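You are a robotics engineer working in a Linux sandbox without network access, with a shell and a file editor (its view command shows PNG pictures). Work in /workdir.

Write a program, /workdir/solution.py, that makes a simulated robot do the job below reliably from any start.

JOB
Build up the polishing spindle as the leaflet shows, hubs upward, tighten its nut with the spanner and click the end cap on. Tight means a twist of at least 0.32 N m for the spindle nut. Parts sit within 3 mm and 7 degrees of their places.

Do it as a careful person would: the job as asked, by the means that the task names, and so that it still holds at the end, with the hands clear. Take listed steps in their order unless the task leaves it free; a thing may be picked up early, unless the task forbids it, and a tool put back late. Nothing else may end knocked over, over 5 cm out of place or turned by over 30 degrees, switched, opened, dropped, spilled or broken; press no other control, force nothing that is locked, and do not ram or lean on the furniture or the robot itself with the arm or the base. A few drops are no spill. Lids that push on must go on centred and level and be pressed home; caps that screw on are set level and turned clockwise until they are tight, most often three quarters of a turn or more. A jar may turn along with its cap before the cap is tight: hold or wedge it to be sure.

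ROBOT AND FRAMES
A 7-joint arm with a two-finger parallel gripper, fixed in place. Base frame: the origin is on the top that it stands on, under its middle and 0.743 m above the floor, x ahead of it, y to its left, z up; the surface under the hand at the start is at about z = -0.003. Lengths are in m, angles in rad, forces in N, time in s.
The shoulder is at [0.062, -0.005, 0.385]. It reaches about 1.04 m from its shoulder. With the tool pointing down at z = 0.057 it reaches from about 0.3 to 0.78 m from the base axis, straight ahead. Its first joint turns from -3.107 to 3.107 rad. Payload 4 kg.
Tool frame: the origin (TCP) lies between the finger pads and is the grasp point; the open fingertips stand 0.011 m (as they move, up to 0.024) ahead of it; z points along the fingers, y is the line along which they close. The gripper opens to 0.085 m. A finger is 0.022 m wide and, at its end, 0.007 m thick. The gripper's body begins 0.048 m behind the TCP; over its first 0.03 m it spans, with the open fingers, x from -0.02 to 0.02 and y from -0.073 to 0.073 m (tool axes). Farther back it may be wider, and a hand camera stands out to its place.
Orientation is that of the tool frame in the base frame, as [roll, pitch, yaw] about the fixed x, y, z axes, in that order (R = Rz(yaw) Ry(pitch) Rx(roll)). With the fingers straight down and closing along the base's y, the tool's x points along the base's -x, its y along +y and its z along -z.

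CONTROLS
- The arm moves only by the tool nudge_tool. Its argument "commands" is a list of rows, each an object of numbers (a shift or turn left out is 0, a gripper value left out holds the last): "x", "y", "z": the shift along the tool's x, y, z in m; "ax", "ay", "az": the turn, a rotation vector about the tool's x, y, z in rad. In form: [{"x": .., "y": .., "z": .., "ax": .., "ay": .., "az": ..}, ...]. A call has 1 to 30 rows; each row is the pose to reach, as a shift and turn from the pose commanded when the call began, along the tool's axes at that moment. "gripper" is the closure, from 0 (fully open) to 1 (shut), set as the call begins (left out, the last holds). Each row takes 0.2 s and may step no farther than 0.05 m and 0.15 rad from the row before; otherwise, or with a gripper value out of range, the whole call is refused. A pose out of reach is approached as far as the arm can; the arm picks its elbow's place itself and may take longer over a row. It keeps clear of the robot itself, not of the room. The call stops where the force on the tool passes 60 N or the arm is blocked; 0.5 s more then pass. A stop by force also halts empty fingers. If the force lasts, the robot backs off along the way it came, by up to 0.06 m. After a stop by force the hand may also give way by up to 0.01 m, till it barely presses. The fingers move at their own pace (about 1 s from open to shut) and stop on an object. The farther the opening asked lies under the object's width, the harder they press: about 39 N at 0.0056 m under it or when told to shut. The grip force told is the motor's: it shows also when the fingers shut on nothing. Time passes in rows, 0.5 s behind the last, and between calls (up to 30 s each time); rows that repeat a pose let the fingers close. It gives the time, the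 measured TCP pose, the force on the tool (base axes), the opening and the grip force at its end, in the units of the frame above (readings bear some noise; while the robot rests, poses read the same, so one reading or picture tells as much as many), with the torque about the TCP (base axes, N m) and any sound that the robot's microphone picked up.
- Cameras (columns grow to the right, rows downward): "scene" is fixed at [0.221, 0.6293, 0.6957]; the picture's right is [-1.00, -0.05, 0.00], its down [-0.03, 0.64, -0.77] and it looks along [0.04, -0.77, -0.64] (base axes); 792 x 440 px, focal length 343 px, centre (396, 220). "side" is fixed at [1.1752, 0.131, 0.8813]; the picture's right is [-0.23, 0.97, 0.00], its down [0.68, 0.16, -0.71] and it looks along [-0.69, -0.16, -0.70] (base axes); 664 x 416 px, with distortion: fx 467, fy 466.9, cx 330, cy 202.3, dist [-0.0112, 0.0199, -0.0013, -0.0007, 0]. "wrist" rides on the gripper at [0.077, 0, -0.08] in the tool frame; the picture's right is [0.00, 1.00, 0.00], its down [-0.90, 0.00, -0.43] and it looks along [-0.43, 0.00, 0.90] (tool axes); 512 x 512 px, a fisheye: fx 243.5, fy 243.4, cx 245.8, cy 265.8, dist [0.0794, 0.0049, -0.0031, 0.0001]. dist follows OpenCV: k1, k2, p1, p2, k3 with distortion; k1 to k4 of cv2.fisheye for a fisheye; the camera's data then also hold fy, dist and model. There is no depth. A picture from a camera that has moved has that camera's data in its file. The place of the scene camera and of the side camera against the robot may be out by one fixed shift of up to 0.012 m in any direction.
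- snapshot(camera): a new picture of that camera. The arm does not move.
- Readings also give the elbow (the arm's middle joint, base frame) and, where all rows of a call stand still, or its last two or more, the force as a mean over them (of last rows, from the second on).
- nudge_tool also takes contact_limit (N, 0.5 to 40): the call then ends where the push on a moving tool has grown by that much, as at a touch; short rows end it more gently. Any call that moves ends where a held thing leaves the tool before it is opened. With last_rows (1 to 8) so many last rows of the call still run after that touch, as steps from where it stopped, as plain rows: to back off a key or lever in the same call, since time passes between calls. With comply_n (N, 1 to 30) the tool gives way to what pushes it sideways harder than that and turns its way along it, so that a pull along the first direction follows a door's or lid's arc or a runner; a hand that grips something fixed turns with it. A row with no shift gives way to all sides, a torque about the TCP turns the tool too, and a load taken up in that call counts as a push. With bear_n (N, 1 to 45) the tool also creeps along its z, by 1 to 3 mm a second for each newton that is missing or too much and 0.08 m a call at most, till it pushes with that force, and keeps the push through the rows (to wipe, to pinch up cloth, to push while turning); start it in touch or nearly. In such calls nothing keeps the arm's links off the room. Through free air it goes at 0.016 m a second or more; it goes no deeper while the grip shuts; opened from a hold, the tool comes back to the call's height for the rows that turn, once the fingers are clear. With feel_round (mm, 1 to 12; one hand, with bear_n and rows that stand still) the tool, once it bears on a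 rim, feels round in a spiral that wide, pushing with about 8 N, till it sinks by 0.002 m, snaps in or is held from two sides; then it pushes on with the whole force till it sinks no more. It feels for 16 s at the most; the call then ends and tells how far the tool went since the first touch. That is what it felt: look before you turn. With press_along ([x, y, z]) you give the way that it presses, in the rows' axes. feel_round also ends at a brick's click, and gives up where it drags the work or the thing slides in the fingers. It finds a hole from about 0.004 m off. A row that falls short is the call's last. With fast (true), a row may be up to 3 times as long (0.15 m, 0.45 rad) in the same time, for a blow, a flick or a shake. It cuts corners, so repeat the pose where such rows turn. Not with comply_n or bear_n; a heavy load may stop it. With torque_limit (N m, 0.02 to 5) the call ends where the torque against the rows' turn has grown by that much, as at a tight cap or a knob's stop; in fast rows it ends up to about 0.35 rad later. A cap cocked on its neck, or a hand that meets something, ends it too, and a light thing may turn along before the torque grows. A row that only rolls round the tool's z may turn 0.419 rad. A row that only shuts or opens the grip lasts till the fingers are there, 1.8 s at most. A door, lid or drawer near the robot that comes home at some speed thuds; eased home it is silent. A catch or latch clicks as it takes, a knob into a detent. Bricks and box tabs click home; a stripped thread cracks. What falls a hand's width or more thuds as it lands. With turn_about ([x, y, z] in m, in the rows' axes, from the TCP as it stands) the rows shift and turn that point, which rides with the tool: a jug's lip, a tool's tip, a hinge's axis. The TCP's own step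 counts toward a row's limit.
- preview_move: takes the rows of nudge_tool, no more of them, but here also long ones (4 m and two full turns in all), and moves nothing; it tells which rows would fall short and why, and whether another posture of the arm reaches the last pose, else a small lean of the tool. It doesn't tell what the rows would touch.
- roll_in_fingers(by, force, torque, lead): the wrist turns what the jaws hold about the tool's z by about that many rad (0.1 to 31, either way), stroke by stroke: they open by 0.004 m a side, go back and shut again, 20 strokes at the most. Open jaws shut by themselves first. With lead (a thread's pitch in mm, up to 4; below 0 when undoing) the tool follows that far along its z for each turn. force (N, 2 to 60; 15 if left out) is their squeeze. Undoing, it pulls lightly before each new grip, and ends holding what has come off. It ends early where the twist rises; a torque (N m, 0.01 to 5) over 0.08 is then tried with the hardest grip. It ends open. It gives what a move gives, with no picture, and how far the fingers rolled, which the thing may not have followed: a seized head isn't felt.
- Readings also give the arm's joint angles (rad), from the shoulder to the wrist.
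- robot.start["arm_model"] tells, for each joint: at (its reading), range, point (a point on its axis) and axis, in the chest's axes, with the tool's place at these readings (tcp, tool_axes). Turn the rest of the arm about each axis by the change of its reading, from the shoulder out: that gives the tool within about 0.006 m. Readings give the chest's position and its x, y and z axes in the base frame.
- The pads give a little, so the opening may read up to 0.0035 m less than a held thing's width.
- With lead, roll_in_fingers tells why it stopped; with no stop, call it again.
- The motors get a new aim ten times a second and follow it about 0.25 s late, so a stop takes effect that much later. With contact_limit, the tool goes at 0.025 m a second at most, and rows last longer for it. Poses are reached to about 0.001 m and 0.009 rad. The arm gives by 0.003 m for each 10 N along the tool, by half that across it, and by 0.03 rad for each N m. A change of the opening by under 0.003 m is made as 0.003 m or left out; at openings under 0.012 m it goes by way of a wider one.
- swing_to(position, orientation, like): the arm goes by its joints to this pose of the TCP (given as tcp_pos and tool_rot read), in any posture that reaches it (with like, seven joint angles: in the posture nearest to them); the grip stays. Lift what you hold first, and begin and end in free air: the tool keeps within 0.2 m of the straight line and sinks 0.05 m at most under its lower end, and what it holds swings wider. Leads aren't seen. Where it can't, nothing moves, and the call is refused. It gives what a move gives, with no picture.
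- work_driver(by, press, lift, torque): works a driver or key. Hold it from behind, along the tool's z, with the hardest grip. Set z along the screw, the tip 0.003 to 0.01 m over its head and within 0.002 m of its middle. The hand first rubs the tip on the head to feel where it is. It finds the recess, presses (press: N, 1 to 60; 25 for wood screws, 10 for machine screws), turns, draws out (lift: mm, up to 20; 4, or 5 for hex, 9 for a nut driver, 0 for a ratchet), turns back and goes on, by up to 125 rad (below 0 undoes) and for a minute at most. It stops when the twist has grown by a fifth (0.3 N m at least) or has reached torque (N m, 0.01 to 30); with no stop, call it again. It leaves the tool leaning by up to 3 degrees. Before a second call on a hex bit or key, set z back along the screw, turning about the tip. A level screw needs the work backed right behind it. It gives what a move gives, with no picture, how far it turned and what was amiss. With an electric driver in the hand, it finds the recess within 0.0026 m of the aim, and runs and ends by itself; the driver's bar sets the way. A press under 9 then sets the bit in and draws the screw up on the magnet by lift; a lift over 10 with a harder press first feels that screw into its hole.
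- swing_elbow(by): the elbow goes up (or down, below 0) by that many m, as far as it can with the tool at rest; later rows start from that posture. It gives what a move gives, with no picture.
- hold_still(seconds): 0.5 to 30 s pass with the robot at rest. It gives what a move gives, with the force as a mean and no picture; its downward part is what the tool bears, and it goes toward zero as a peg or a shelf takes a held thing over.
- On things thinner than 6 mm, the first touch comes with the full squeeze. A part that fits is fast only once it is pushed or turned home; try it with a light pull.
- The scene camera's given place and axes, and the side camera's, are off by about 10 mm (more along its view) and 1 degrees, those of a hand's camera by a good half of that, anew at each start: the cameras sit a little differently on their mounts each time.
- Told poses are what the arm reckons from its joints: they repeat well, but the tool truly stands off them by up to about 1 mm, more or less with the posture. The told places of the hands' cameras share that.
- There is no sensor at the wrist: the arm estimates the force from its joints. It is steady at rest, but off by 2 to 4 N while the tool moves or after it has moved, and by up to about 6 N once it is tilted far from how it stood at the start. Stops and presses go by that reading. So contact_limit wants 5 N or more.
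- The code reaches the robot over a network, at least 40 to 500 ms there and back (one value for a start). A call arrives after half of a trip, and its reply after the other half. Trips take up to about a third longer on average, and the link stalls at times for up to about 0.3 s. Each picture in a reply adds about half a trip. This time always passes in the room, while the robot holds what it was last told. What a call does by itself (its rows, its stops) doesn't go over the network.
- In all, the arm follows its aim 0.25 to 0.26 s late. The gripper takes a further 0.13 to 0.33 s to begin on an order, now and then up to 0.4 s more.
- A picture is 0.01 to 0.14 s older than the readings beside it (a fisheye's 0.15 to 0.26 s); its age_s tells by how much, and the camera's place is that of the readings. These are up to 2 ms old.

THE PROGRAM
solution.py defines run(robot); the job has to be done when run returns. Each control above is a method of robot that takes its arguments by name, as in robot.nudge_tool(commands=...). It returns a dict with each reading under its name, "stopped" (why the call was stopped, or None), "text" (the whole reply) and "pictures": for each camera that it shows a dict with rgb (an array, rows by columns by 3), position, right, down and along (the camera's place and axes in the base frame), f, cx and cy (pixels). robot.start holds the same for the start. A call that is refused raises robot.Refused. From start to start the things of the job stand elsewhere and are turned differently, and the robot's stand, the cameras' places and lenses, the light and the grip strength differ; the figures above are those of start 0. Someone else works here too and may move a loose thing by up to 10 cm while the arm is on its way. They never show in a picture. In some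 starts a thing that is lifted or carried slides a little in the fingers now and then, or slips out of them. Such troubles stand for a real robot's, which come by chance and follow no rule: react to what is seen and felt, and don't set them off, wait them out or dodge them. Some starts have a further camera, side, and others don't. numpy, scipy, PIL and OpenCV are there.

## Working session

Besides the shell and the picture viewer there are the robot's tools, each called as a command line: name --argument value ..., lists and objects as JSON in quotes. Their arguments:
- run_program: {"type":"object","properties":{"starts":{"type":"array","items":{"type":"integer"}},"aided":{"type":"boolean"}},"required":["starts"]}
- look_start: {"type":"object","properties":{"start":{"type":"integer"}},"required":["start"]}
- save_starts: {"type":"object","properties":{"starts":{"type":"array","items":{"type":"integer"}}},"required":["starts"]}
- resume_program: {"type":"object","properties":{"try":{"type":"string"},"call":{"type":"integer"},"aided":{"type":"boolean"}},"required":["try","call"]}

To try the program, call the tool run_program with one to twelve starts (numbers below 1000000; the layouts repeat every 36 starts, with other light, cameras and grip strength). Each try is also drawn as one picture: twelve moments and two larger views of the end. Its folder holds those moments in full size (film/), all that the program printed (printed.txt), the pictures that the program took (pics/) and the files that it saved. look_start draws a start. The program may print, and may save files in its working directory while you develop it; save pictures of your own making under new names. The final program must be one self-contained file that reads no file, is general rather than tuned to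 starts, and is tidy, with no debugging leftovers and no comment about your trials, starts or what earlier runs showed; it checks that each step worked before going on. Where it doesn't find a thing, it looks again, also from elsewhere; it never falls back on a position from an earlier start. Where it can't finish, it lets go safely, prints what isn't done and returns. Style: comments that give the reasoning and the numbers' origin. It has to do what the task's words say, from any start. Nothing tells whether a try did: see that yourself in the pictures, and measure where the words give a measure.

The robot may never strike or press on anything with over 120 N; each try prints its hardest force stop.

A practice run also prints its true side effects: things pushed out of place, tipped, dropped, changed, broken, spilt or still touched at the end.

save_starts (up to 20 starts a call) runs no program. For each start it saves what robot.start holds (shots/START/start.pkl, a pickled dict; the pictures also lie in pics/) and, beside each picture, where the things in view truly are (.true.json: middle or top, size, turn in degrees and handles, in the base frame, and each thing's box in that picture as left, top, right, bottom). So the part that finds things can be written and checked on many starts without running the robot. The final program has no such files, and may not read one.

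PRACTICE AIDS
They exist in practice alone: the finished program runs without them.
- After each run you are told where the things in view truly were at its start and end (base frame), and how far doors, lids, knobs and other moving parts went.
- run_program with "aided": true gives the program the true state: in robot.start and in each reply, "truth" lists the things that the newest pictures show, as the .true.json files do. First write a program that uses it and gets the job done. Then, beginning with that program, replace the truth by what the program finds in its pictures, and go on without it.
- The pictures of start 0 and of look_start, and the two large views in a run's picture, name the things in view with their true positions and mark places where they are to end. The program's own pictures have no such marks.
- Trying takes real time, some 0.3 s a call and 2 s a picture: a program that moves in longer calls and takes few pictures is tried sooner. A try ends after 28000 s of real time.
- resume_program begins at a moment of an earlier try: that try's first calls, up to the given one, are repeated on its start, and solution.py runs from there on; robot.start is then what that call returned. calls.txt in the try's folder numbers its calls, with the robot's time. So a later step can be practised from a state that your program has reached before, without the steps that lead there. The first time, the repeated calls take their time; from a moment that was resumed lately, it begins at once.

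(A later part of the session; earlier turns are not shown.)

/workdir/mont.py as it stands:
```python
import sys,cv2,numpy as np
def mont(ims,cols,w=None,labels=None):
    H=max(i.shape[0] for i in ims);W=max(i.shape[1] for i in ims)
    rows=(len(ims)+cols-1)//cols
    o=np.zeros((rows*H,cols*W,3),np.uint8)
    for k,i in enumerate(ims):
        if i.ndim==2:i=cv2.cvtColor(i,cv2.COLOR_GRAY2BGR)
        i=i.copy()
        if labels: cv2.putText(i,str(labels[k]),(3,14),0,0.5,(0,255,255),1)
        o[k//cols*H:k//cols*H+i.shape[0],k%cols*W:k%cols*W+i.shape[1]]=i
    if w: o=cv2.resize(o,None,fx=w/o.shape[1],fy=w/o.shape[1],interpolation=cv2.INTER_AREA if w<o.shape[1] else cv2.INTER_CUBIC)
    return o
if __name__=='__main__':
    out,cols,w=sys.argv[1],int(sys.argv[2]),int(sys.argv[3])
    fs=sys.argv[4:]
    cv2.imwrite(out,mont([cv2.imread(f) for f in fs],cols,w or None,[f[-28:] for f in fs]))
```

```bash
cd /workdir; python mont.py tmp/a.png 3 1992 $(for i in 1 2 3 4 5 9 14 18 25 33 34 30; do echo shots/$i/pics/000_side.png; done); python - <<'E'
import json,glob
for f in glob.glob('shots/25/pics/*.true.json'):
    for t in json.load(open(f))['things']:
        if t['name']=='leaflet': print(f,t)
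import pickle
for s in range(0,36,3):
    d=pickle.load(open(f'shots/{s}/start.pkl','rb'))
    w=d['pictures']['wrist']
    from scipy.spatial.transform import Rotation as Ro
    import numpy as np
    R=Ro.from_euler('xyz',d['tool_rot']).as_matrix()
    print(s,(R.T@(w['position']-d['tcp_pos'])).round(4),(R.T@w['along']).round(4),(R.T@w['right']).round(4),w['f'],w['fy'],w['cx'],w['cy'],w['dist'], d['arm_model']['point'][0])
E
```

```text
shots/25/pics/000_wrist.true.json {'name': 'leaflet', 'centre': [0.326, -0.38, 0.131], 'size': [0.42, 0.193, 0.265], 'yaw': 135.0, 'tilt': 0, 'foot_top_z': [-0.001, 0.264], 'box': [29, 31, 261, 275]}
shots/25/pics/000_side.true.json {'name': 'leaflet', 'centre': [0.326, -0.38, 0.131], 'size': [0.42, 0.193, 0.265], 'yaw': 135.0, 'tilt': 0, 'foot_top_z': [-0.001, 0.264], 'box': [109, 59, 291, 251]}
shots/25/pics/000_scene.true.json {'name': 'leaflet', 'centre': [0.326, -0.38, 0.131], 'size': [0.42, 0.193, 0.265], 'yaw': 135.0, 'tilt': 0, 'foot_top_z': [-0.001, 0.264], 'box': [612, 250, 792, 436]}
0 [ 0.0776  0.0003 -0.0814] [-0.4286 -0.0014  0.9035] [-2.4e-03  1.0e+00  4.0e-04] 243.5 243.4 245.8 265.8 [ 0.0794  0.0049 -0.0031  0.0001] [0.06, 0.0, -0.1283]
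3 [ 0.0775  0.0003 -0.0815] [-4.309e-01 -9.000e-04  9.024e-01] [-3.e-04  1.e+00  9.e-04] 243.5 243.4 245.8 265.8 [ 0.0794  0.0049 -0.0031  0.0001] [0.06, 0.0, -0.1283]
6 [ 0.0776  0.0004 -0.0818] [-4.314e-01  6.000e-04  9.021e-01] [ 6.e-04  1.e+00 -4.e-04] 243.5 243.4 245.8 265.8 [ 0.0794  0.0049 -0.0031  0.0001] [0.06, 0.0, -0.1283]
9 [ 0.0791  0.0002 -0.0807] [-4.294e-01  4.000e-04  9.031e-01] [ 5.e-04  1.e+00 -2.e-04] 243.5 243.4 245.8 265.8 [ 0.0794  0.0049 -0.0031  0.0001] [0.06, 0.0, -0.1283]
12 [ 0.0776  0.     -0.0814] [-4.294e-01  6.000e-04  9.031e-01] [ 7.e-04  1.e+00 -3.e-04] 243.5 243.4 245.8 265.8 [ 0.0794  0.0049 -0.0031  0.0001] [0.06, 0.0, -0.1283]
15 [ 0.0776  0.0001 -0.0817] [-4.303e-01 -4.000e-04  9.026e-01] [-3.e-04  1.e+00  3.e-04] 243.5 243.4 245.8 265.8 [ 0.0794  0.0049 -0.0031  0.0001] [0.06, 0.0, -0.1283]
18 [ 0.0773  0.0002 -0.0815] [-4.304e-01 -8.000e-04  9.026e-01] [-8.e-04  1.e+00  5.e-04] 243.5 243.4 245.8 265.8 [ 0.0794  0.0049 -0.0031  0.0001] [0.06, 0.0, -0.1283]
21 [ 0.0774  0.0002 -0.0815] [-4.300e-01 -2.000e-04  9.028e-01] [5.e-04 1.e+00 5.e-04] 243.5 243.4 245.8 265.8 [ 0.0794  0.0049 -0.0031  0.0001] [0.06, 0.0, -0.1283]
24 [ 0.0772  0.0001 -0.0813] [-4.305e-01  4.000e-04  9.026e-01] [ 2.e-04  1.e+00 -3.e-04] 243.5 243.4 245.8 265.8 [ 0.0794  0.0049 -0.0031  0.0001] [0.06, 0.0, -0.1283]
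27 [ 0.0776  0.0001 -0.0815] [-0.4305  0.0012  0.9026] [ 9.e-04  1.e+00 -9.e-04] 243.5 243.4 245.8 265.8 [ 0.0794  0.0049 -0.0031  0.0001] [0.06, 0.0, -0.1283]
30 [ 0.0775 -0.0001 -0.0813] [-0.4295  0.0031  0.903 ] [ 0.0017  1.     -0.0026] 243.5 243.4 245.8 265.8 [ 0.0794  0.0049 -0.0031  0.0001] [0.06, 0.0, -0.1283]
33 [ 0.0772  0.0003 -0.0811] [-0.4312 -0.      0.9022] [3.e-04 1.e+00 3.e-04] 243.5 243.4 245.8 265.8 [ 0.0794  0.0049 -0.0031  0.0001] [0.06, 0.0, -0.1283]
```

View /workdir/tmp/a.png

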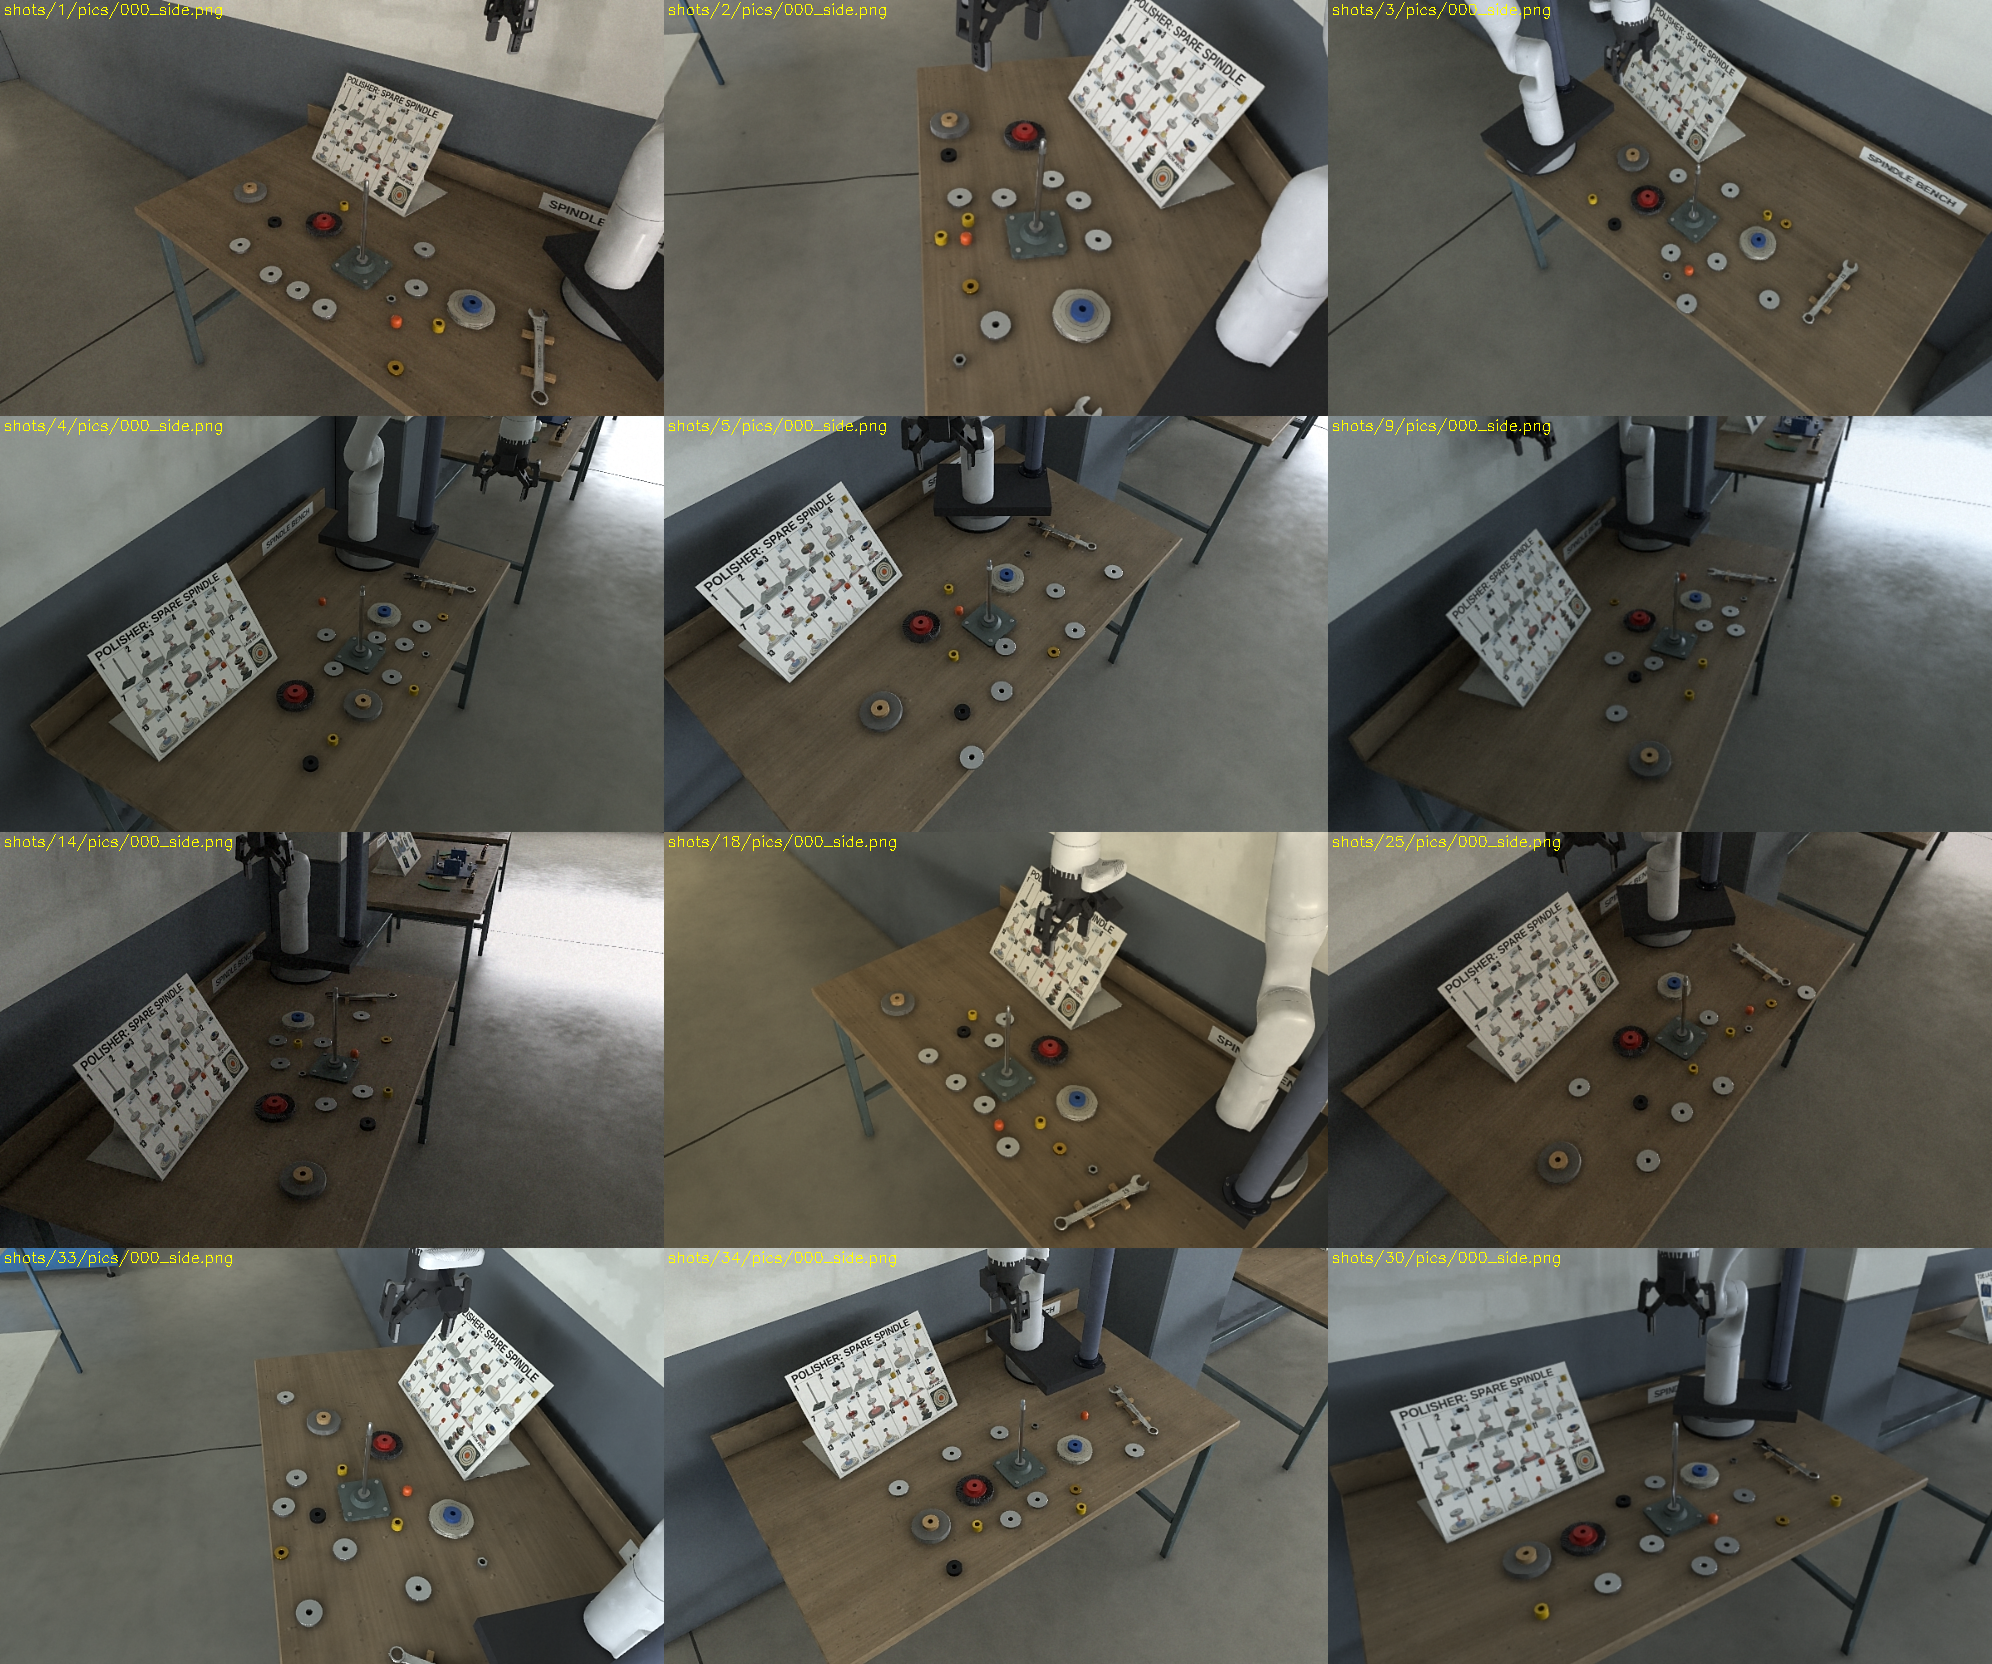

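```bash
cd /workdir; mkdir -p dev; cat > dev/base0.py <<'E'
import numpy as np, cv2, pickle, time
from scipy.spatial.transform import Rotation as Ro
def rot(v): return Ro.from_rotvec(v).as_matrix()
def rvec(R): return Ro.from_matrix(R).as_rotvec()
def Rz(a): return rot([0,0,a])
def Ry(a): return rot([0,a,0])
def Rx(a): return rot([a,0,0])
DOWN=np.diag([-1.,1,-1])
def down(yaw,tilt=0): # tilt>0: fingers point outward along yaw
    return Rz(yaw)@Ry(-tilt)@DOWN
class Arm:
    def __init__(s,robot):
        s.r=robot; s.last=robot.start; s.sync(); s.log=[]
    def sync(s):
        s.p=np.array(s.last['tcp_pos']); s.R=Ro.from_euler('xyz',s.last['tool_rot']).as_matrix()
    def rows(s,poses):
        out=[]
        for p,R in poses:
            d=s.R.T@(np.array(p)-s.p); a=rvec(s.R.T@R)
            out.append(dict(zip(['x','y','z','ax','ay','az'],map(float,[*d,*a]))))
        return out
    def send(s,poses,grip=None,**k):
        rows=s.rows(poses)
        if grip is not None: rows[0]['gripper']=grip
        t=time.time()
        s.last=s.r.nudge_tool(commands=rows,**k)
        s.p,s.R=np.array(poses[-1][0],float),poses[-1][1]
        print('--',len(rows),k,'cmd',s.p.round(4),list(s.last['pictures']),s.last['stopped'],round(time.time()-t,2)); print(s.last['text'].split('elbow')[0].replace('\n',' | '), s.last['text'].split(']]')[-1])
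        if s.last['stopped']: s.sync()
        return s.last
    def go(s,p,R=None,step=.045,ang=.14,**k):
        R=s.R if R is None else R; p=np.array(p,float)
        a=rvec(s.R.T@R); n=max(1,int(np.ceil(max(np.linalg.norm(p-s.p)/step,np.linalg.norm(a)/ang))))
        P=[(s.p+(p-s.p)*i/n,s.R@rot(a*i/n)) for i in range(1,n+1)]
        for i in range(0,n,20):
            r=s.send(P[i:i+20],**k)
            if r['stopped']: break
        return r
    def grip(s,g): return s.send([(s.p,s.R)],grip=g)
    def snap(s,name,cam='wrist'):
        r=s.r.snapshot(camera=cam)
        s.log.append((name,r,{k:v for k,v in s.last.items() if k!='pictures'},s.p.copy(),s.R.copy()))
        cv2.imwrite(f'x_{name}.png',r['pictures'][cam]['rgb'][...,::-1])
        pickle.dump(s.log,open('log.pkl','wb'))
        return r
CAMP=np.array([.0775,0,-.0813]); CAMT=np.arcsin(.43)
def look(a,target,yaw,elev,dist):
    # elev: angle of view from straight down toward yaw
    R=down(yaw,elev-CAMT); d=Rz(yaw)@np.array([np.sin(elev),0,-np.cos(elev)])
    return a.go(np.array(target)-d*dist-R@CAMP,R)
E
cat > dev/cam.py <<'E'
import numpy as np,cv2
def ray(c,uv):
    K=np.array([[c['f'],0,c['cx']],[0,c.get('fy',c['f']),c['cy']],[0,0,1]])
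    uv=np.array(uv,float).reshape(-1,1,2)
    if c.get('model')=='fisheye': n=cv2.fisheye.undistortPoints(uv,K,np.array(c['dist']))
    else: n=cv2.undistortPoints(uv,K,np.array(c.get('dist',[0.]*5)))
    n=n.reshape(-1,2)
    return n[:,:1]*c['right']+n[:,1:]*c['down']+c['along']
def onz(c,uv,z):
    d=ray(c,uv); p=np.array(c['position']); return p+d*((z-p[2])/d[:,2:])
E
cd dev; python - <<'E'
import pickle
from cam import *
d=pickle.load(open('../shots/0/start.pkl','rb'))['pictures']
print(onz(d['wrist'],[[189,231],[266,70],[318,140],[95,196],[62,305],[88,105],[260,93],[418,100],[155,388]],0))
print(onz(d['side'],[[364,248],[123,287],[280,187]],0))
for z in (.15,.2,.25): print(onz(d['side'],[[365,170]],z),onz(d['wrist'],[[161,275]],z),onz(d['scene'],[[309,204]],z))
E
```

```text
[[ 0.43606756  0.03100187  0.        ]
 [ 0.05513372  0.22189689  0.        ]
 [ 0.21123497  0.34486278  0.        ]
 [ 0.33011862 -0.22171409  0.        ]
 [ 0.68516332 -0.46472082  0.        ]
 [ 0.09624988 -0.21114062  0.        ]
 [ 0.10917085  0.20868469  0.        ]
 [ 0.07612133  0.60829677  0.        ]
 [ 1.08348265 -0.1932572   0.        ]]
[[ 4.37903077e-01  4.39445336e-02  1.11022302e-16]
 [ 6.76926066e-01 -4.69297075e-01  1.11022302e-16]
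 [ 2.73726510e-01 -2.23177035e-01  0.00000000e+00]]
[[0.32281509 0.01784448 0.15      ]] [[ 0.48500183 -0.00236025  0.15      ]] [[ 0.48407783 -0.07528025  0.15      ]]
[[0.38109383 0.02558108 0.2       ]] [[0.45888459 0.01795731 0.2       ]] [[ 0.45997321 -0.01072278  0.2       ]]
[[0.43937258 0.03331768 0.25      ]] [[0.43276735 0.03827487 0.25      ]] [[0.43586859 0.05383469 0.25      ]]
```

```bash
cd /workdir; cat > dev/e1.py <<'E'
def run(robot):
    a=Arm(robot)
    print(robot.start.keys(), [t['name'] for t in robot.start.get('truth',[])])
    r=a.snap('s0'); print(r.keys(), r['text'])
    yaw=np.arctan2(-.85,-.53)
    c=np.array([.44,-.385,.13]); u=np.array([.85,-.53,0])
    a.go([.5,-.1,.4],down(yaw,.3))
    look(a,c,yaw,.9,.28); r=a.snap('leaf'); print(r.get('truth'))
    for i,(k,h) in enumerate([(.13,.04),(0,.04),(-.13,.04),(-.13,-.06),(0,-.06),(.13,-.06)]):
        look(a,c+k*u+h*np.array([-.53*.5,-.85*.5,.86]),yaw,.9,.19); a.snap(f'leaf{i}')
    a.go([.5,-.15,.35]);a.go([.436,.035,.35],down(0)); r=a.snap('sp0'); print(r.get('truth'))
    a.go([.436,.035,.28],down(0)); a.snap('sp1')
    a.go([.38,.035,.24],down(0,.3)); a.snap('sp2'); a.snap('side2','side');a.snap('scene2','scene')
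    a.go([.38,.15,.24],down(-1.1,.3));a.go([.40,.11,.08],down(-1.1,.3)); a.snap('sp3')
    a.go([.3,.25,.25],down(0,0)); a.go([.15,.3,.15],down(0,0)); r=a.snap('span0'); print(r.get('truth'))
    a.go([.2,.34,.06],down(0,0)); a.snap('span1')
    a.go([.345,.385,.04],down(0,0)); a.snap('nut')
    a.go([.40,.197,.05],down(0,0)); a.snap('cap')
    a.go([.357,.146,.04],down(0,0)); a.snap('fl')
    print(robot.preview_move(commands=[{'z':-.3},{'z':-.3,'x':-.6}]))
E
cat dev/base0.py dev/e1.py > solution.py
```

```text
(no output)
```

run_program --starts '[0]' --aided true

```text
start 0: the program ran to its end; ended at 43 s after 40 calls; force stops 0; side effects: none; picture: runs/004_start0/film.png
truly, at the start (base frame, m): shaft collar middle [0.659, -0.07, 0.003], turned 132.0 degrees; flange middle [0.595, -0.012, 0.001], turned 62.0 degrees; felt wheel middle [0.647, 0.081, 0.011], turned -141.0 degrees; flange middle [0.357, 0.146, 0.001], turned 112.0 degrees; spacer middle [0.79, -0.134, 0.006], turned -130.0 degrees; flange middle [0.545, 0.182, 0.001], turned 144.0 degrees; brush wheel middle [0.536, -0.124, 0.011], turned 42.0 degrees; flange middle [0.194, 0.146, 0.001], turned 159.0 degrees; spacer middle [0.32, 0.236, 0.006], turned 6.0 degrees; flange middle [0.389, -0.089, 0.001], turned 172.0 degrees; mop wheel middle [0.228, -0.003, 0.011], turned -122.0 degrees; flange middle [0.523, 0.099, 0.001], turned -124.0 degrees; thrust washer middle [0.318, 0.051, 0.001], turned 163.0 degrees; spindle nut middle [0.345, 0.385, 0.001], turned 162.0 degrees; end cap middle [0.4, 0.197, 0.006], turned 102.0 degrees
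truly, at the end (base frame, m): shaft collar middle [0.659, -0.07, 0.003], turned 132.0 degrees; flange middle [0.595, -0.012, 0.001], turned 62.0 degrees; felt wheel middle [0.647, 0.081, 0.011], turned -141.0 degrees; flange middle [0.357, 0.146, 0.001], turned 112.0 degrees; spacer middle [0.79, -0.134, 0.006], turned -130.0 degrees; flange middle [0.545, 0.182, 0.001], turned 144.0 degrees; brush wheel middle [0.536, -0.124, 0.011], turned 42.0 degrees; flange middle [0.194, 0.146, 0.001], turned 159.0 degrees; spacer middle [0.32, 0.236, 0.006], turned 6.0 degrees; flange middle [0.389, -0.089, 0.001], turned 172.0 degrees; mop wheel middle [0.228, -0.003, 0.011], turned -122.0 degrees; flange middle [0.523, 0.099, 0.001], turned -124.0 degrees; thrust washer middle [0.318, 0.051, 0.001], turned 163.0 degrees; spindle nut middle [0.345, 0.385, 0.001], turned 162.0 degrees; end cap middle [0.4, 0.197, 0.006], turned 102.0 degrees; spanner rest middle [0.129, 0.289, 0.003], turned -141.0 degrees
r posture reaches the last pose from here)', 'would fall short': 'row 2 (row 2: joint 4 at its end (1 is at the shoulder); short by 0.226 m and 0.0 rad; no clear posture reaches the last pose from here)', 'truth': [{'name': 'shaft collar', 'centre': [0.659, -0.07, 0.003], 'size': [0.038, 0.036, 0.012], 'yaw': 132.0, 'tilt': 0, 'foot_top_z': [-0.003, 0.009]}, {'name': 'flange', 'centre': [0.595, -0.012, 0.001], 'size': [0.052, 0.049, 0.009], 'yaw': 62.0, 'tilt': 0, 'foot_top_z': [-0.003, 0.006]}, {'name': 'felt wheel', 'centre': [0.647, 0.081, 0.011], 'size': [0.096, 0.096, 0.028], 'yaw': -141.0, 'tilt': 0, 'foot_top_z': [-0.003, 0.025]}, {'name': 'flange', 'centre': [0.357, 0.146, 0.001], 'size': [0.052, 0.049, 0.009], 'yaw': 112.0, 'tilt': 0, 'foot_top_z': [-0.003, 0.006]},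 {'name': 'spacer', 'centre': [0.79, -0.134, 0.006], 'size': [0.024, 0.023, 0.018], 'yaw': -130.0, 'tilt': 0, 'foot_top_z': [-0.003, 0.015]}, {'name': 'flange', 'centre': [0.545, 0.182, 0.001], 'size': [0.052, 0.049, 0.009], 'yaw': 144.0, 'tilt': 0, 'foot_top_z': [-0.003, 0.006]}, {'name': 'brush wheel', 'centre': [0.536, -0.124, 0.011], 'size': [0.1, 0.1, 0.028], 'yaw': 42.0, 'tilt': 0, 'foot_top_z': [-0.003, 0.025]}, {'name': 'flange', 'centre': [0.194, 0.146, 0.001], 'size': [0.052, 0.049, 0.009], 'yaw': 159.0, 'tilt': 0, 'foot_top_z': [-0.003, 0.006]}, {'name': 'spacer', 'centre': [0.32, 0.236, 0.006], 'size': [0.024, 0.023, 0.018], 'yaw': 6.0, 'tilt': 0, 'foot_top_z': [-0.003, 0.015]}, {'name': 'flange', 'centre': [0.389, -0.089, 0.001], 'size': [0.052, 0.049, 0.009], 'yaw': 172.0, 'tilt': 0, 'foot_top_z': [-0.003, 0.006]}, {'name': 'mop wheel', 'centre': [0.228, -0.003, 0.011], 'size': [0.1, 0.1, 0.028], 'yaw': -122.0, 'tilt': 0, 'foot_top_z': [-0.003, 0.025]}, {'name': 'flange', 'centre': [0.523, 0.099, 0.001], 'size': [0.052, 0.049, 0.009], 'yaw': -124.0, 'tilt': 0, 'foot_top_z': [-0.003, 0.006]}, {'name': 'thrust washer', 'centre': [0.318, 0.051, 0.001], 'size': [0.03, 0.029, 0.008], 'yaw': 163.0, 'tilt': 0, 'foot_top_z': [-0.003, 0.005]}, {'name': 'spindle nut', 'centre': [0.345, 0.385, 0.001], 'size': [0.019, 0.022, 0.01], 'yaw': 162.0, 'tilt': 0, 'foot_top_z': [-0.003, 0.006]}, {'name': 'end cap', 'centre': [0.4, 0.197, 0.006], 'size': [0.022, 0.022, 0.019], 'yaw': 102.0, 'tilt': 0, 'foot_top_z': [-0.003, 0.016]}, {'name': 'spanner rest', 'centre': [0.129, 0.289, 0.003], 'size': [0.102, 0.06, 0.012], 'yaw': -141.0, 'tilt': 0, 'foot_top_z': [-0.003, 0.009]}], 'pictures': {}}
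```

```bash
cd /workdir; ls runs/004_start0 runs/004_start0/pics | tr '\n' ' '; cut -c1-420 runs/004_start0/printed.txt | head -40; head -5 runs/004_start0/calls.txt | cut -c1-300; cd runs/004_start0; python ../../mont.py ../../tmp/a.png 3 2000 x_leaf[012].png x_leaf5.png x_leaf4.png x_leaf3.png
```

```text
runs/004_start0: calls.txt film film.png log.pkl pics printed.txt solution.py x_cap.png x_fl.png x_leaf.png x_leaf0.png x_leaf1.png x_leaf2.png x_leaf3.png x_leaf4.png x_leaf5.png x_nut.png x_s0.png x_scene2.png x_side2.png x_sp0.png x_sp1.png x_sp2.png x_sp3.png x_span0.png x_span1.png  runs/004_start0/pics: 000_scene.json 000_scene.png 000_side.json 000_side.png 000_wrist.json 000_wrist.png 001_wrist.json 001_wrist.png 005_wrist.json 005_wrist.png 007_wrist.json 007_wrist.png 009_wrist.json 009_wrist.png 011_wrist.json 011_wrist.png 014_wrist.json 014_wrist.png 016_wrist.json 016_wrist.png 018_wrist.json 018_wrist.png 022_wrist.json 022_wrist.png 025_wrist.json 025_wrist.png 027_wrist.json 027_wrist.png 028_side.json 028_side.png 029_scene.json 029_scene.png 032_wrist.json 032_wrist.png 036_wrist.json 036_wrist.png 038_wrist.json 038_wrist.png 041_wrist.json 041_wrist.png 043_wrist.json 043_wrist.png 045_wrist.json 045_wrist.png dict_keys(['stopped', 'text', 't', 'tcp_pos', 'tool_rot', 'wrist_force', 'ft_torque', 'opening', 'grip_force', 'joint angles', 'elbow', 'chest position', 'chest axes', 'truth', 'pictures', 'arm_model']) ['shaft collar', 'flange', 'felt wheel', 'flange', 'spacer', 'flange', 'brush wheel', 'flange', 'spacer', 'flange', 'mop wheel', 'flange', 'thrust washer', 'spindle nut', 'end cap']
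dict_keys(['stopped', 'text', 'taken', 'truth', 'pictures']) taken
-- 16 {} cmd [ 0.5 -0.1  0.4] [] None 1.78
t: 4.1 | tcp_pos: [0.4997, -0.1001, 0.4] | tool_rot: [-3.14, 0.302, 1.01] | wrist_force: [3.0, 0.2, 1.9] | ft_torque: [0.05, 0.58, -0.12] | opening: 0.0853 | grip_force: 0.0 | joint angles: [0.099, 0.45, 0.237, 1.347, 0.169, 1.489, 1.108] |  
-- 6 {} cmd [ 0.5003 -0.2883  0.2651] [] None 1.19
t: 6.6 | tcp_pos: [0.4999, -0.2877, 0.2653] | tool_rot: [3.141, 0.456, 1.008] | wrist_force: [2.5, -0.2, -0.4] | ft_torque: [-0.15, 0.39, -0.06] | opening: 0.0853 | grip_force: 0.1 | joint angles: [-0.145, 0.712, 0.319, 1.421, 0.269, 1.126, 1.281] |  
[{'name': 'shaft collar', 'centre': [0.659, -0.07, 0.003], 'size': [0.038, 0.036, 0.012], 'yaw': 132.0, 'tilt': 0, 'foot_top_z': [-0.003, 0.009]}, {'name': 'flange', 'centre': [0.595, -0.012, 0.001], 'size': [0.052, 0.049, 0.009], 'yaw': 62.0, 'tilt': 0, 'foot_top_z': [-0.003, 0.006]}, {'name': 'felt wheel', 'centre': [0.647, 0.081, 0.011], 'size': [0.096, 0.096, 0.028], 'yaw': -141.0, 'tilt': 0, 'foot_top_z': [-0.00
-- 4 {} cmd [ 0.5629 -0.434   0.2436] [] None 0.73
t: 8.1 | tcp_pos: [0.5632, -0.4338, 0.2438] | tool_rot: [-3.136, 0.452, 1.011] | wrist_force: [2.0, 0.8, -0.1] | ft_torque: [-0.15, 0.37, -0.24] | opening: 0.0853 | grip_force: 0.1 | joint angles: [-0.41, 1.016, 0.279, 0.843, 0.223, 1.312, 1.511] |  
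-- 3 {} cmd [ 0.4524 -0.3651  0.2436] [] None 0.66
t: 9.5 | tcp_pos: [0.4524, -0.3641, 0.2452] | tool_rot: [3.134, 0.456, 1.009] | wrist_force: [4.4, 0.8, 1.1] | ft_torque: [0.04, 0.47, -0.31] | opening: 0.0853 | grip_force: 0.1 | joint angles: [-0.29, 0.71, 0.346, 1.508, 0.283, 0.969, 1.403] |  
-- 3 {} cmd [ 0.3419 -0.2962  0.2436] [] None 0.63
t: 10.8 | tcp_pos: [0.3414, -0.2945, 0.245] | tool_rot: [3.136, 0.455, 1.011] | wrist_force: [2.9, -0.2, 0.7] | ft_torque: [0.09, 0.34, -0.23] | opening: 0.0853 | grip_force: 0.0 | joint angles: [-0.18, 0.482, 0.401, 1.972, 0.398, 0.766, 1.257] |  
-- 3 {} cmd [ 0.3684 -0.2537  0.1576] [] None 0.94
t: 12.8 | tcp_pos: [0.3679, -0.2538, 0.1581] | tool_rot: [3.142, 0.454, 1.009] | wrist_force: [1.7, 1.9, 1.6] | ft_torque: [-0.34, 0.2, -0.06] | opening: 0.0853 | grip_force: 0.0 | joint angles: [-0.073, 0.691, 0.4, 2.007, 0.36, 0.59, 1.098] |  
-- 3 {} cmd [ 0.4789 -0.3226  0.1576] [] None 0.7
t: 14.3 | tcp_pos: [0.4786, -0.3235, 0.1576] | tool_rot: [-3.138, 0.455, 1.009] | wrist_force: [2.9, 0.1, 1.1] | ft_torque: [-0.21, 0.31, -0.14] | opening: 0.0853 | grip_force: 0.0 | joint angles: [-0.225, 0.862, 0.305, 1.534, 0.295, 0.853, 1.239] |  
-- 3 {} cmd [ 0.5894 -0.3915  0.1576] [] None 0.66
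t: 15.6 | tcp_pos: [0.5893, -0.392, 0.1585] | tool_rot: [-3.136, 0.454, 1.009] | wrist_force: [2.3, -1.1, -0.2] | ft_torque: [-0.05, 0.32, -0.16] | opening: 0.0853 | grip_force: 0.1 | joint angles: [-0.342, 1.121, 0.25, 0.894, 0.243, 1.203, 1.372] |  
-- 8 {} cmd [ 0.5  -0.15  0.35] [] None 1.46
t: 18.7 | tcp_pos: [0.5005, -0.1505, 0.3492] | tool_rot: [-3.14, 0.456, 1.009] | wrist_force: [2.0, 0.4, 1.3] | ft_torque: [0.01, 0.2, -0.03] | opening: 0.0853 | grip_force: 0.0 | joint angles: [0.089, 0.559, 0.267, 1.398, 0.279, 1.398, 1.086] |  
-- 16 {} cmd [0.436 0.035 0.35 ] [] None 1.92
t: 22.5 | tcp_pos: [0.4361, 0.0343, 0.3497] | tool_rot: [-3.14, -0.002, -3.138] | wrist_force: [0.9, -1.5, 0.0] | ft_torque: [0.25, 0.0, -0.03] | opening: 0.0853 | grip_force: 0.1 | joint angles: [-0.117, 0.239, -0.257, 1.784, 0.068, 1.129, 2.983] |  
[{'name': 'shaft collar', 'centre': [0.659, -0.07, 0.003], 'size': [0.038, 0.036, 0.012], 'yaw': 132.0, 'tilt': 0, 'foot_top_z': [-0.003, 0.009]}, {'name': 'flange', 'centre': [0.595, -0.012, 0.001], 'size': [0.052, 0.049, 0.009], 'yaw': 62.0, 'tilt': 0, 'foot_top_z': [-0.003, 0.006]}, {'name': 'felt wheel', 'centre': [0.647, 0.081, 0.011], 'size': [0.096, 0.096, 0.028], 'yaw': -141.0, 'tilt': 0, 'foot_top_z': [-0.00
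-- 2 {} cmd [0.436 0.035 0.28 ] [] None 0.88
t: 24.4 | tcp_pos: [0.4359, 0.0346, 0.2809] | tool_rot: [-3.14, -0.002, 3.141] | wrist_force: [1.5, 0.2, -0.7] | ft_torque: [-0.17, 0.05, 0.15] | opening: 0.0853 | grip_force: 0.1 | joint angles: [-0.108, 0.332, -0.255, 1.915, 0.105, 0.911, 2.944] |  
-- 3 {} cmd [0.38  0.035 0.24 ] [] None 0.65
t: 25.7 | tcp_pos: [0.3805, 0.0348, 0.2402] | tool_rot: [-3.14, 0.302, 3.14] | wrist_force: [0.3, -2.3, 0.0] | ft_torque: [0.19, -0.11, 0.08] | opening: 0.0853 | grip_force: 0.0 | joint angles: [-0.122, 0.164, -0.302, 2.417, 0.363, 0.286, 2.635] |  
-- 8 {} cmd [0.38 0.15 0.24] [] None 1.27
t: 28.6 | tcp_pos: [0.38, 0.1503, 0.2407] | tool_rot: [-3.14, 0.302, 2.042] | wrist_force: [0.8, -0.8, 0.3] | ft_torque: [0.07, -0.07, -0.02] | opening: 0.0853 | grip_force: 0.0 | joint angles: [0.829, 0.384, 0.18, 2.053, 0.321, 0.798, 1.147] |  
-- 4 {} cmd [0.4  0.11 0.08] [] None 0.71
t: 30.0 | tcp_pos: [0.4009, 0.1096, 0.08] | tool_rot: [-3.138, 0.302, 2.04] | wrist_force: [2.0, 0.4, 0.7] | ft_torque: [-0.05, 0.23, -0.07] | opening: 0.0853 | grip_force: 0.0 | joint angles: [0.773, 0.792, 0.284, 2.175, 0.415, 0.248, 1.068] |  
-- 9 {} cmd [0.3  0.25 0.25] [] None 1.65
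t: 33.4 | tcp_pos: [0.3002, 0.2499, 0.2493] | tool_rot: [-3.14, 0.002, 3.14] | wrist_force: [0.8, -2.2, -0.3] | ft_torque: [0.18, 0.05, -0.01] | opening: 0.0853 | grip_force: 0.1 | joint angles: [0.428, 0.356, -0.482, 2.051, 0.234, 0.785, 2.089] |  
-- 5 {} cmd [0.15 0.3  0.15] [] None 1.27
t: 35.7 | tcp_pos: [0.1509, 0.3003, 0.1495] | tool_rot: [-3.14, 0.002, 3.14] | wrist_force: [0.2, -0.8, -1.1] | ft_torque: [0.01, -0.15, 0.13] | opening: 0.0853 | grip_force: 0.0 | joint angles: [1.03, 0.534, -0.325, 2.267, 0.438, 0.4, 1.419] |  
[{'name': 'shaft collar', 'centre': [0.659, -0.07, 0.003], 'size': [0.038, 0.036, 0.012], 'yaw': 132.0, 'tilt': 0, 'foot_top_z': [-0.003, 0.009]}, {'name': 'flange', 'centre': [0.595, -0.012, 0.001], 'size': [0.052, 0.049, 0.009], 'yaw': 62.0, 'tilt': 0, 'foot_top_z': [-0.003, 0.006]}, {'name': 'felt wheel', 'centre': [0.647, 0.081, 0.011], 'size': [0.096, 0.096, 0.028], 'yaw': -141.0, 'tilt': 0, 'foot_top_z': [-0.00
-- 3 {} cmd [0.2  0.34 0.06] [] None 0.78
t: 37.2 | tcp_pos: [0.2009, 0.3402, 0.0601] | tool_rot: [-3.138, 0.002, 3.14] | wrist_force: [0.5, -2.4, -0.6] | ft_torque: [0.27, -0.16, 0.0] | opening: 0.0853 | grip_force: 0.1 | joint angles: [1.056, 0.815, -0.166, 2.121, 0.525, 0.246, 1.456] |  
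-- 4 {} cmd [0.345 0.385 0.04 ] [] None 1.11
1 0.3 s snapshot
2 4.1 s nudge_tool
3 6.6 s nudge_tool
4 6.7 s snapshot
5 8.1 s nudge_tool
```

View /workdir/tmp/a.png

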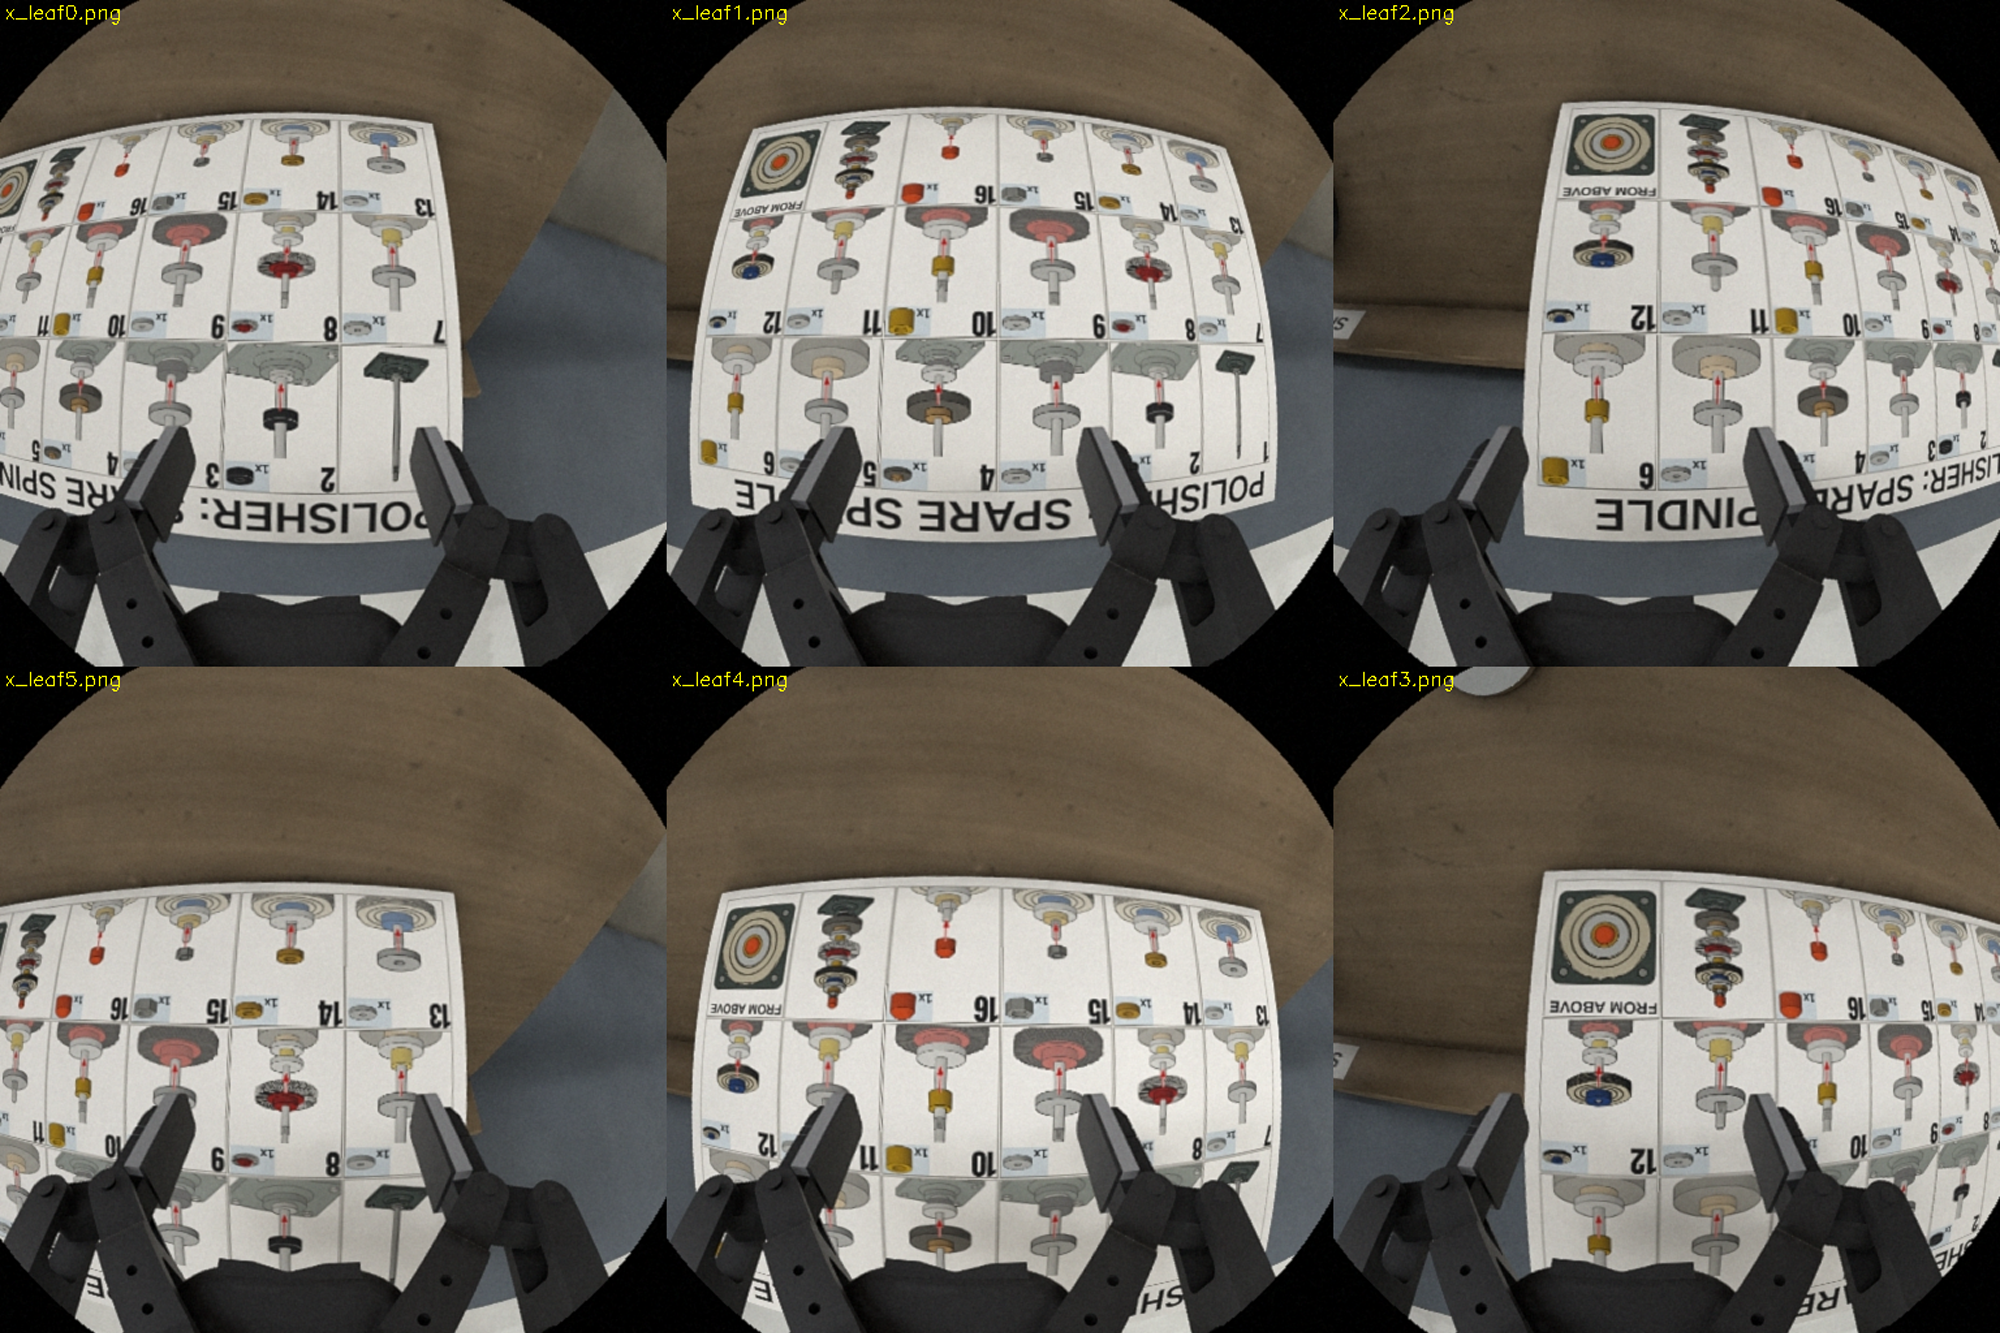

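```bash
cd /workdir/runs/004_start0; python ../../mont.py ../../tmp/a.png 3 2000 x_sp0.png x_sp1.png x_sp2.png x_sp3.png x_span0.png x_span1.png x_nut.png x_cap.png x_fl.png
```

```text
(no output)
```

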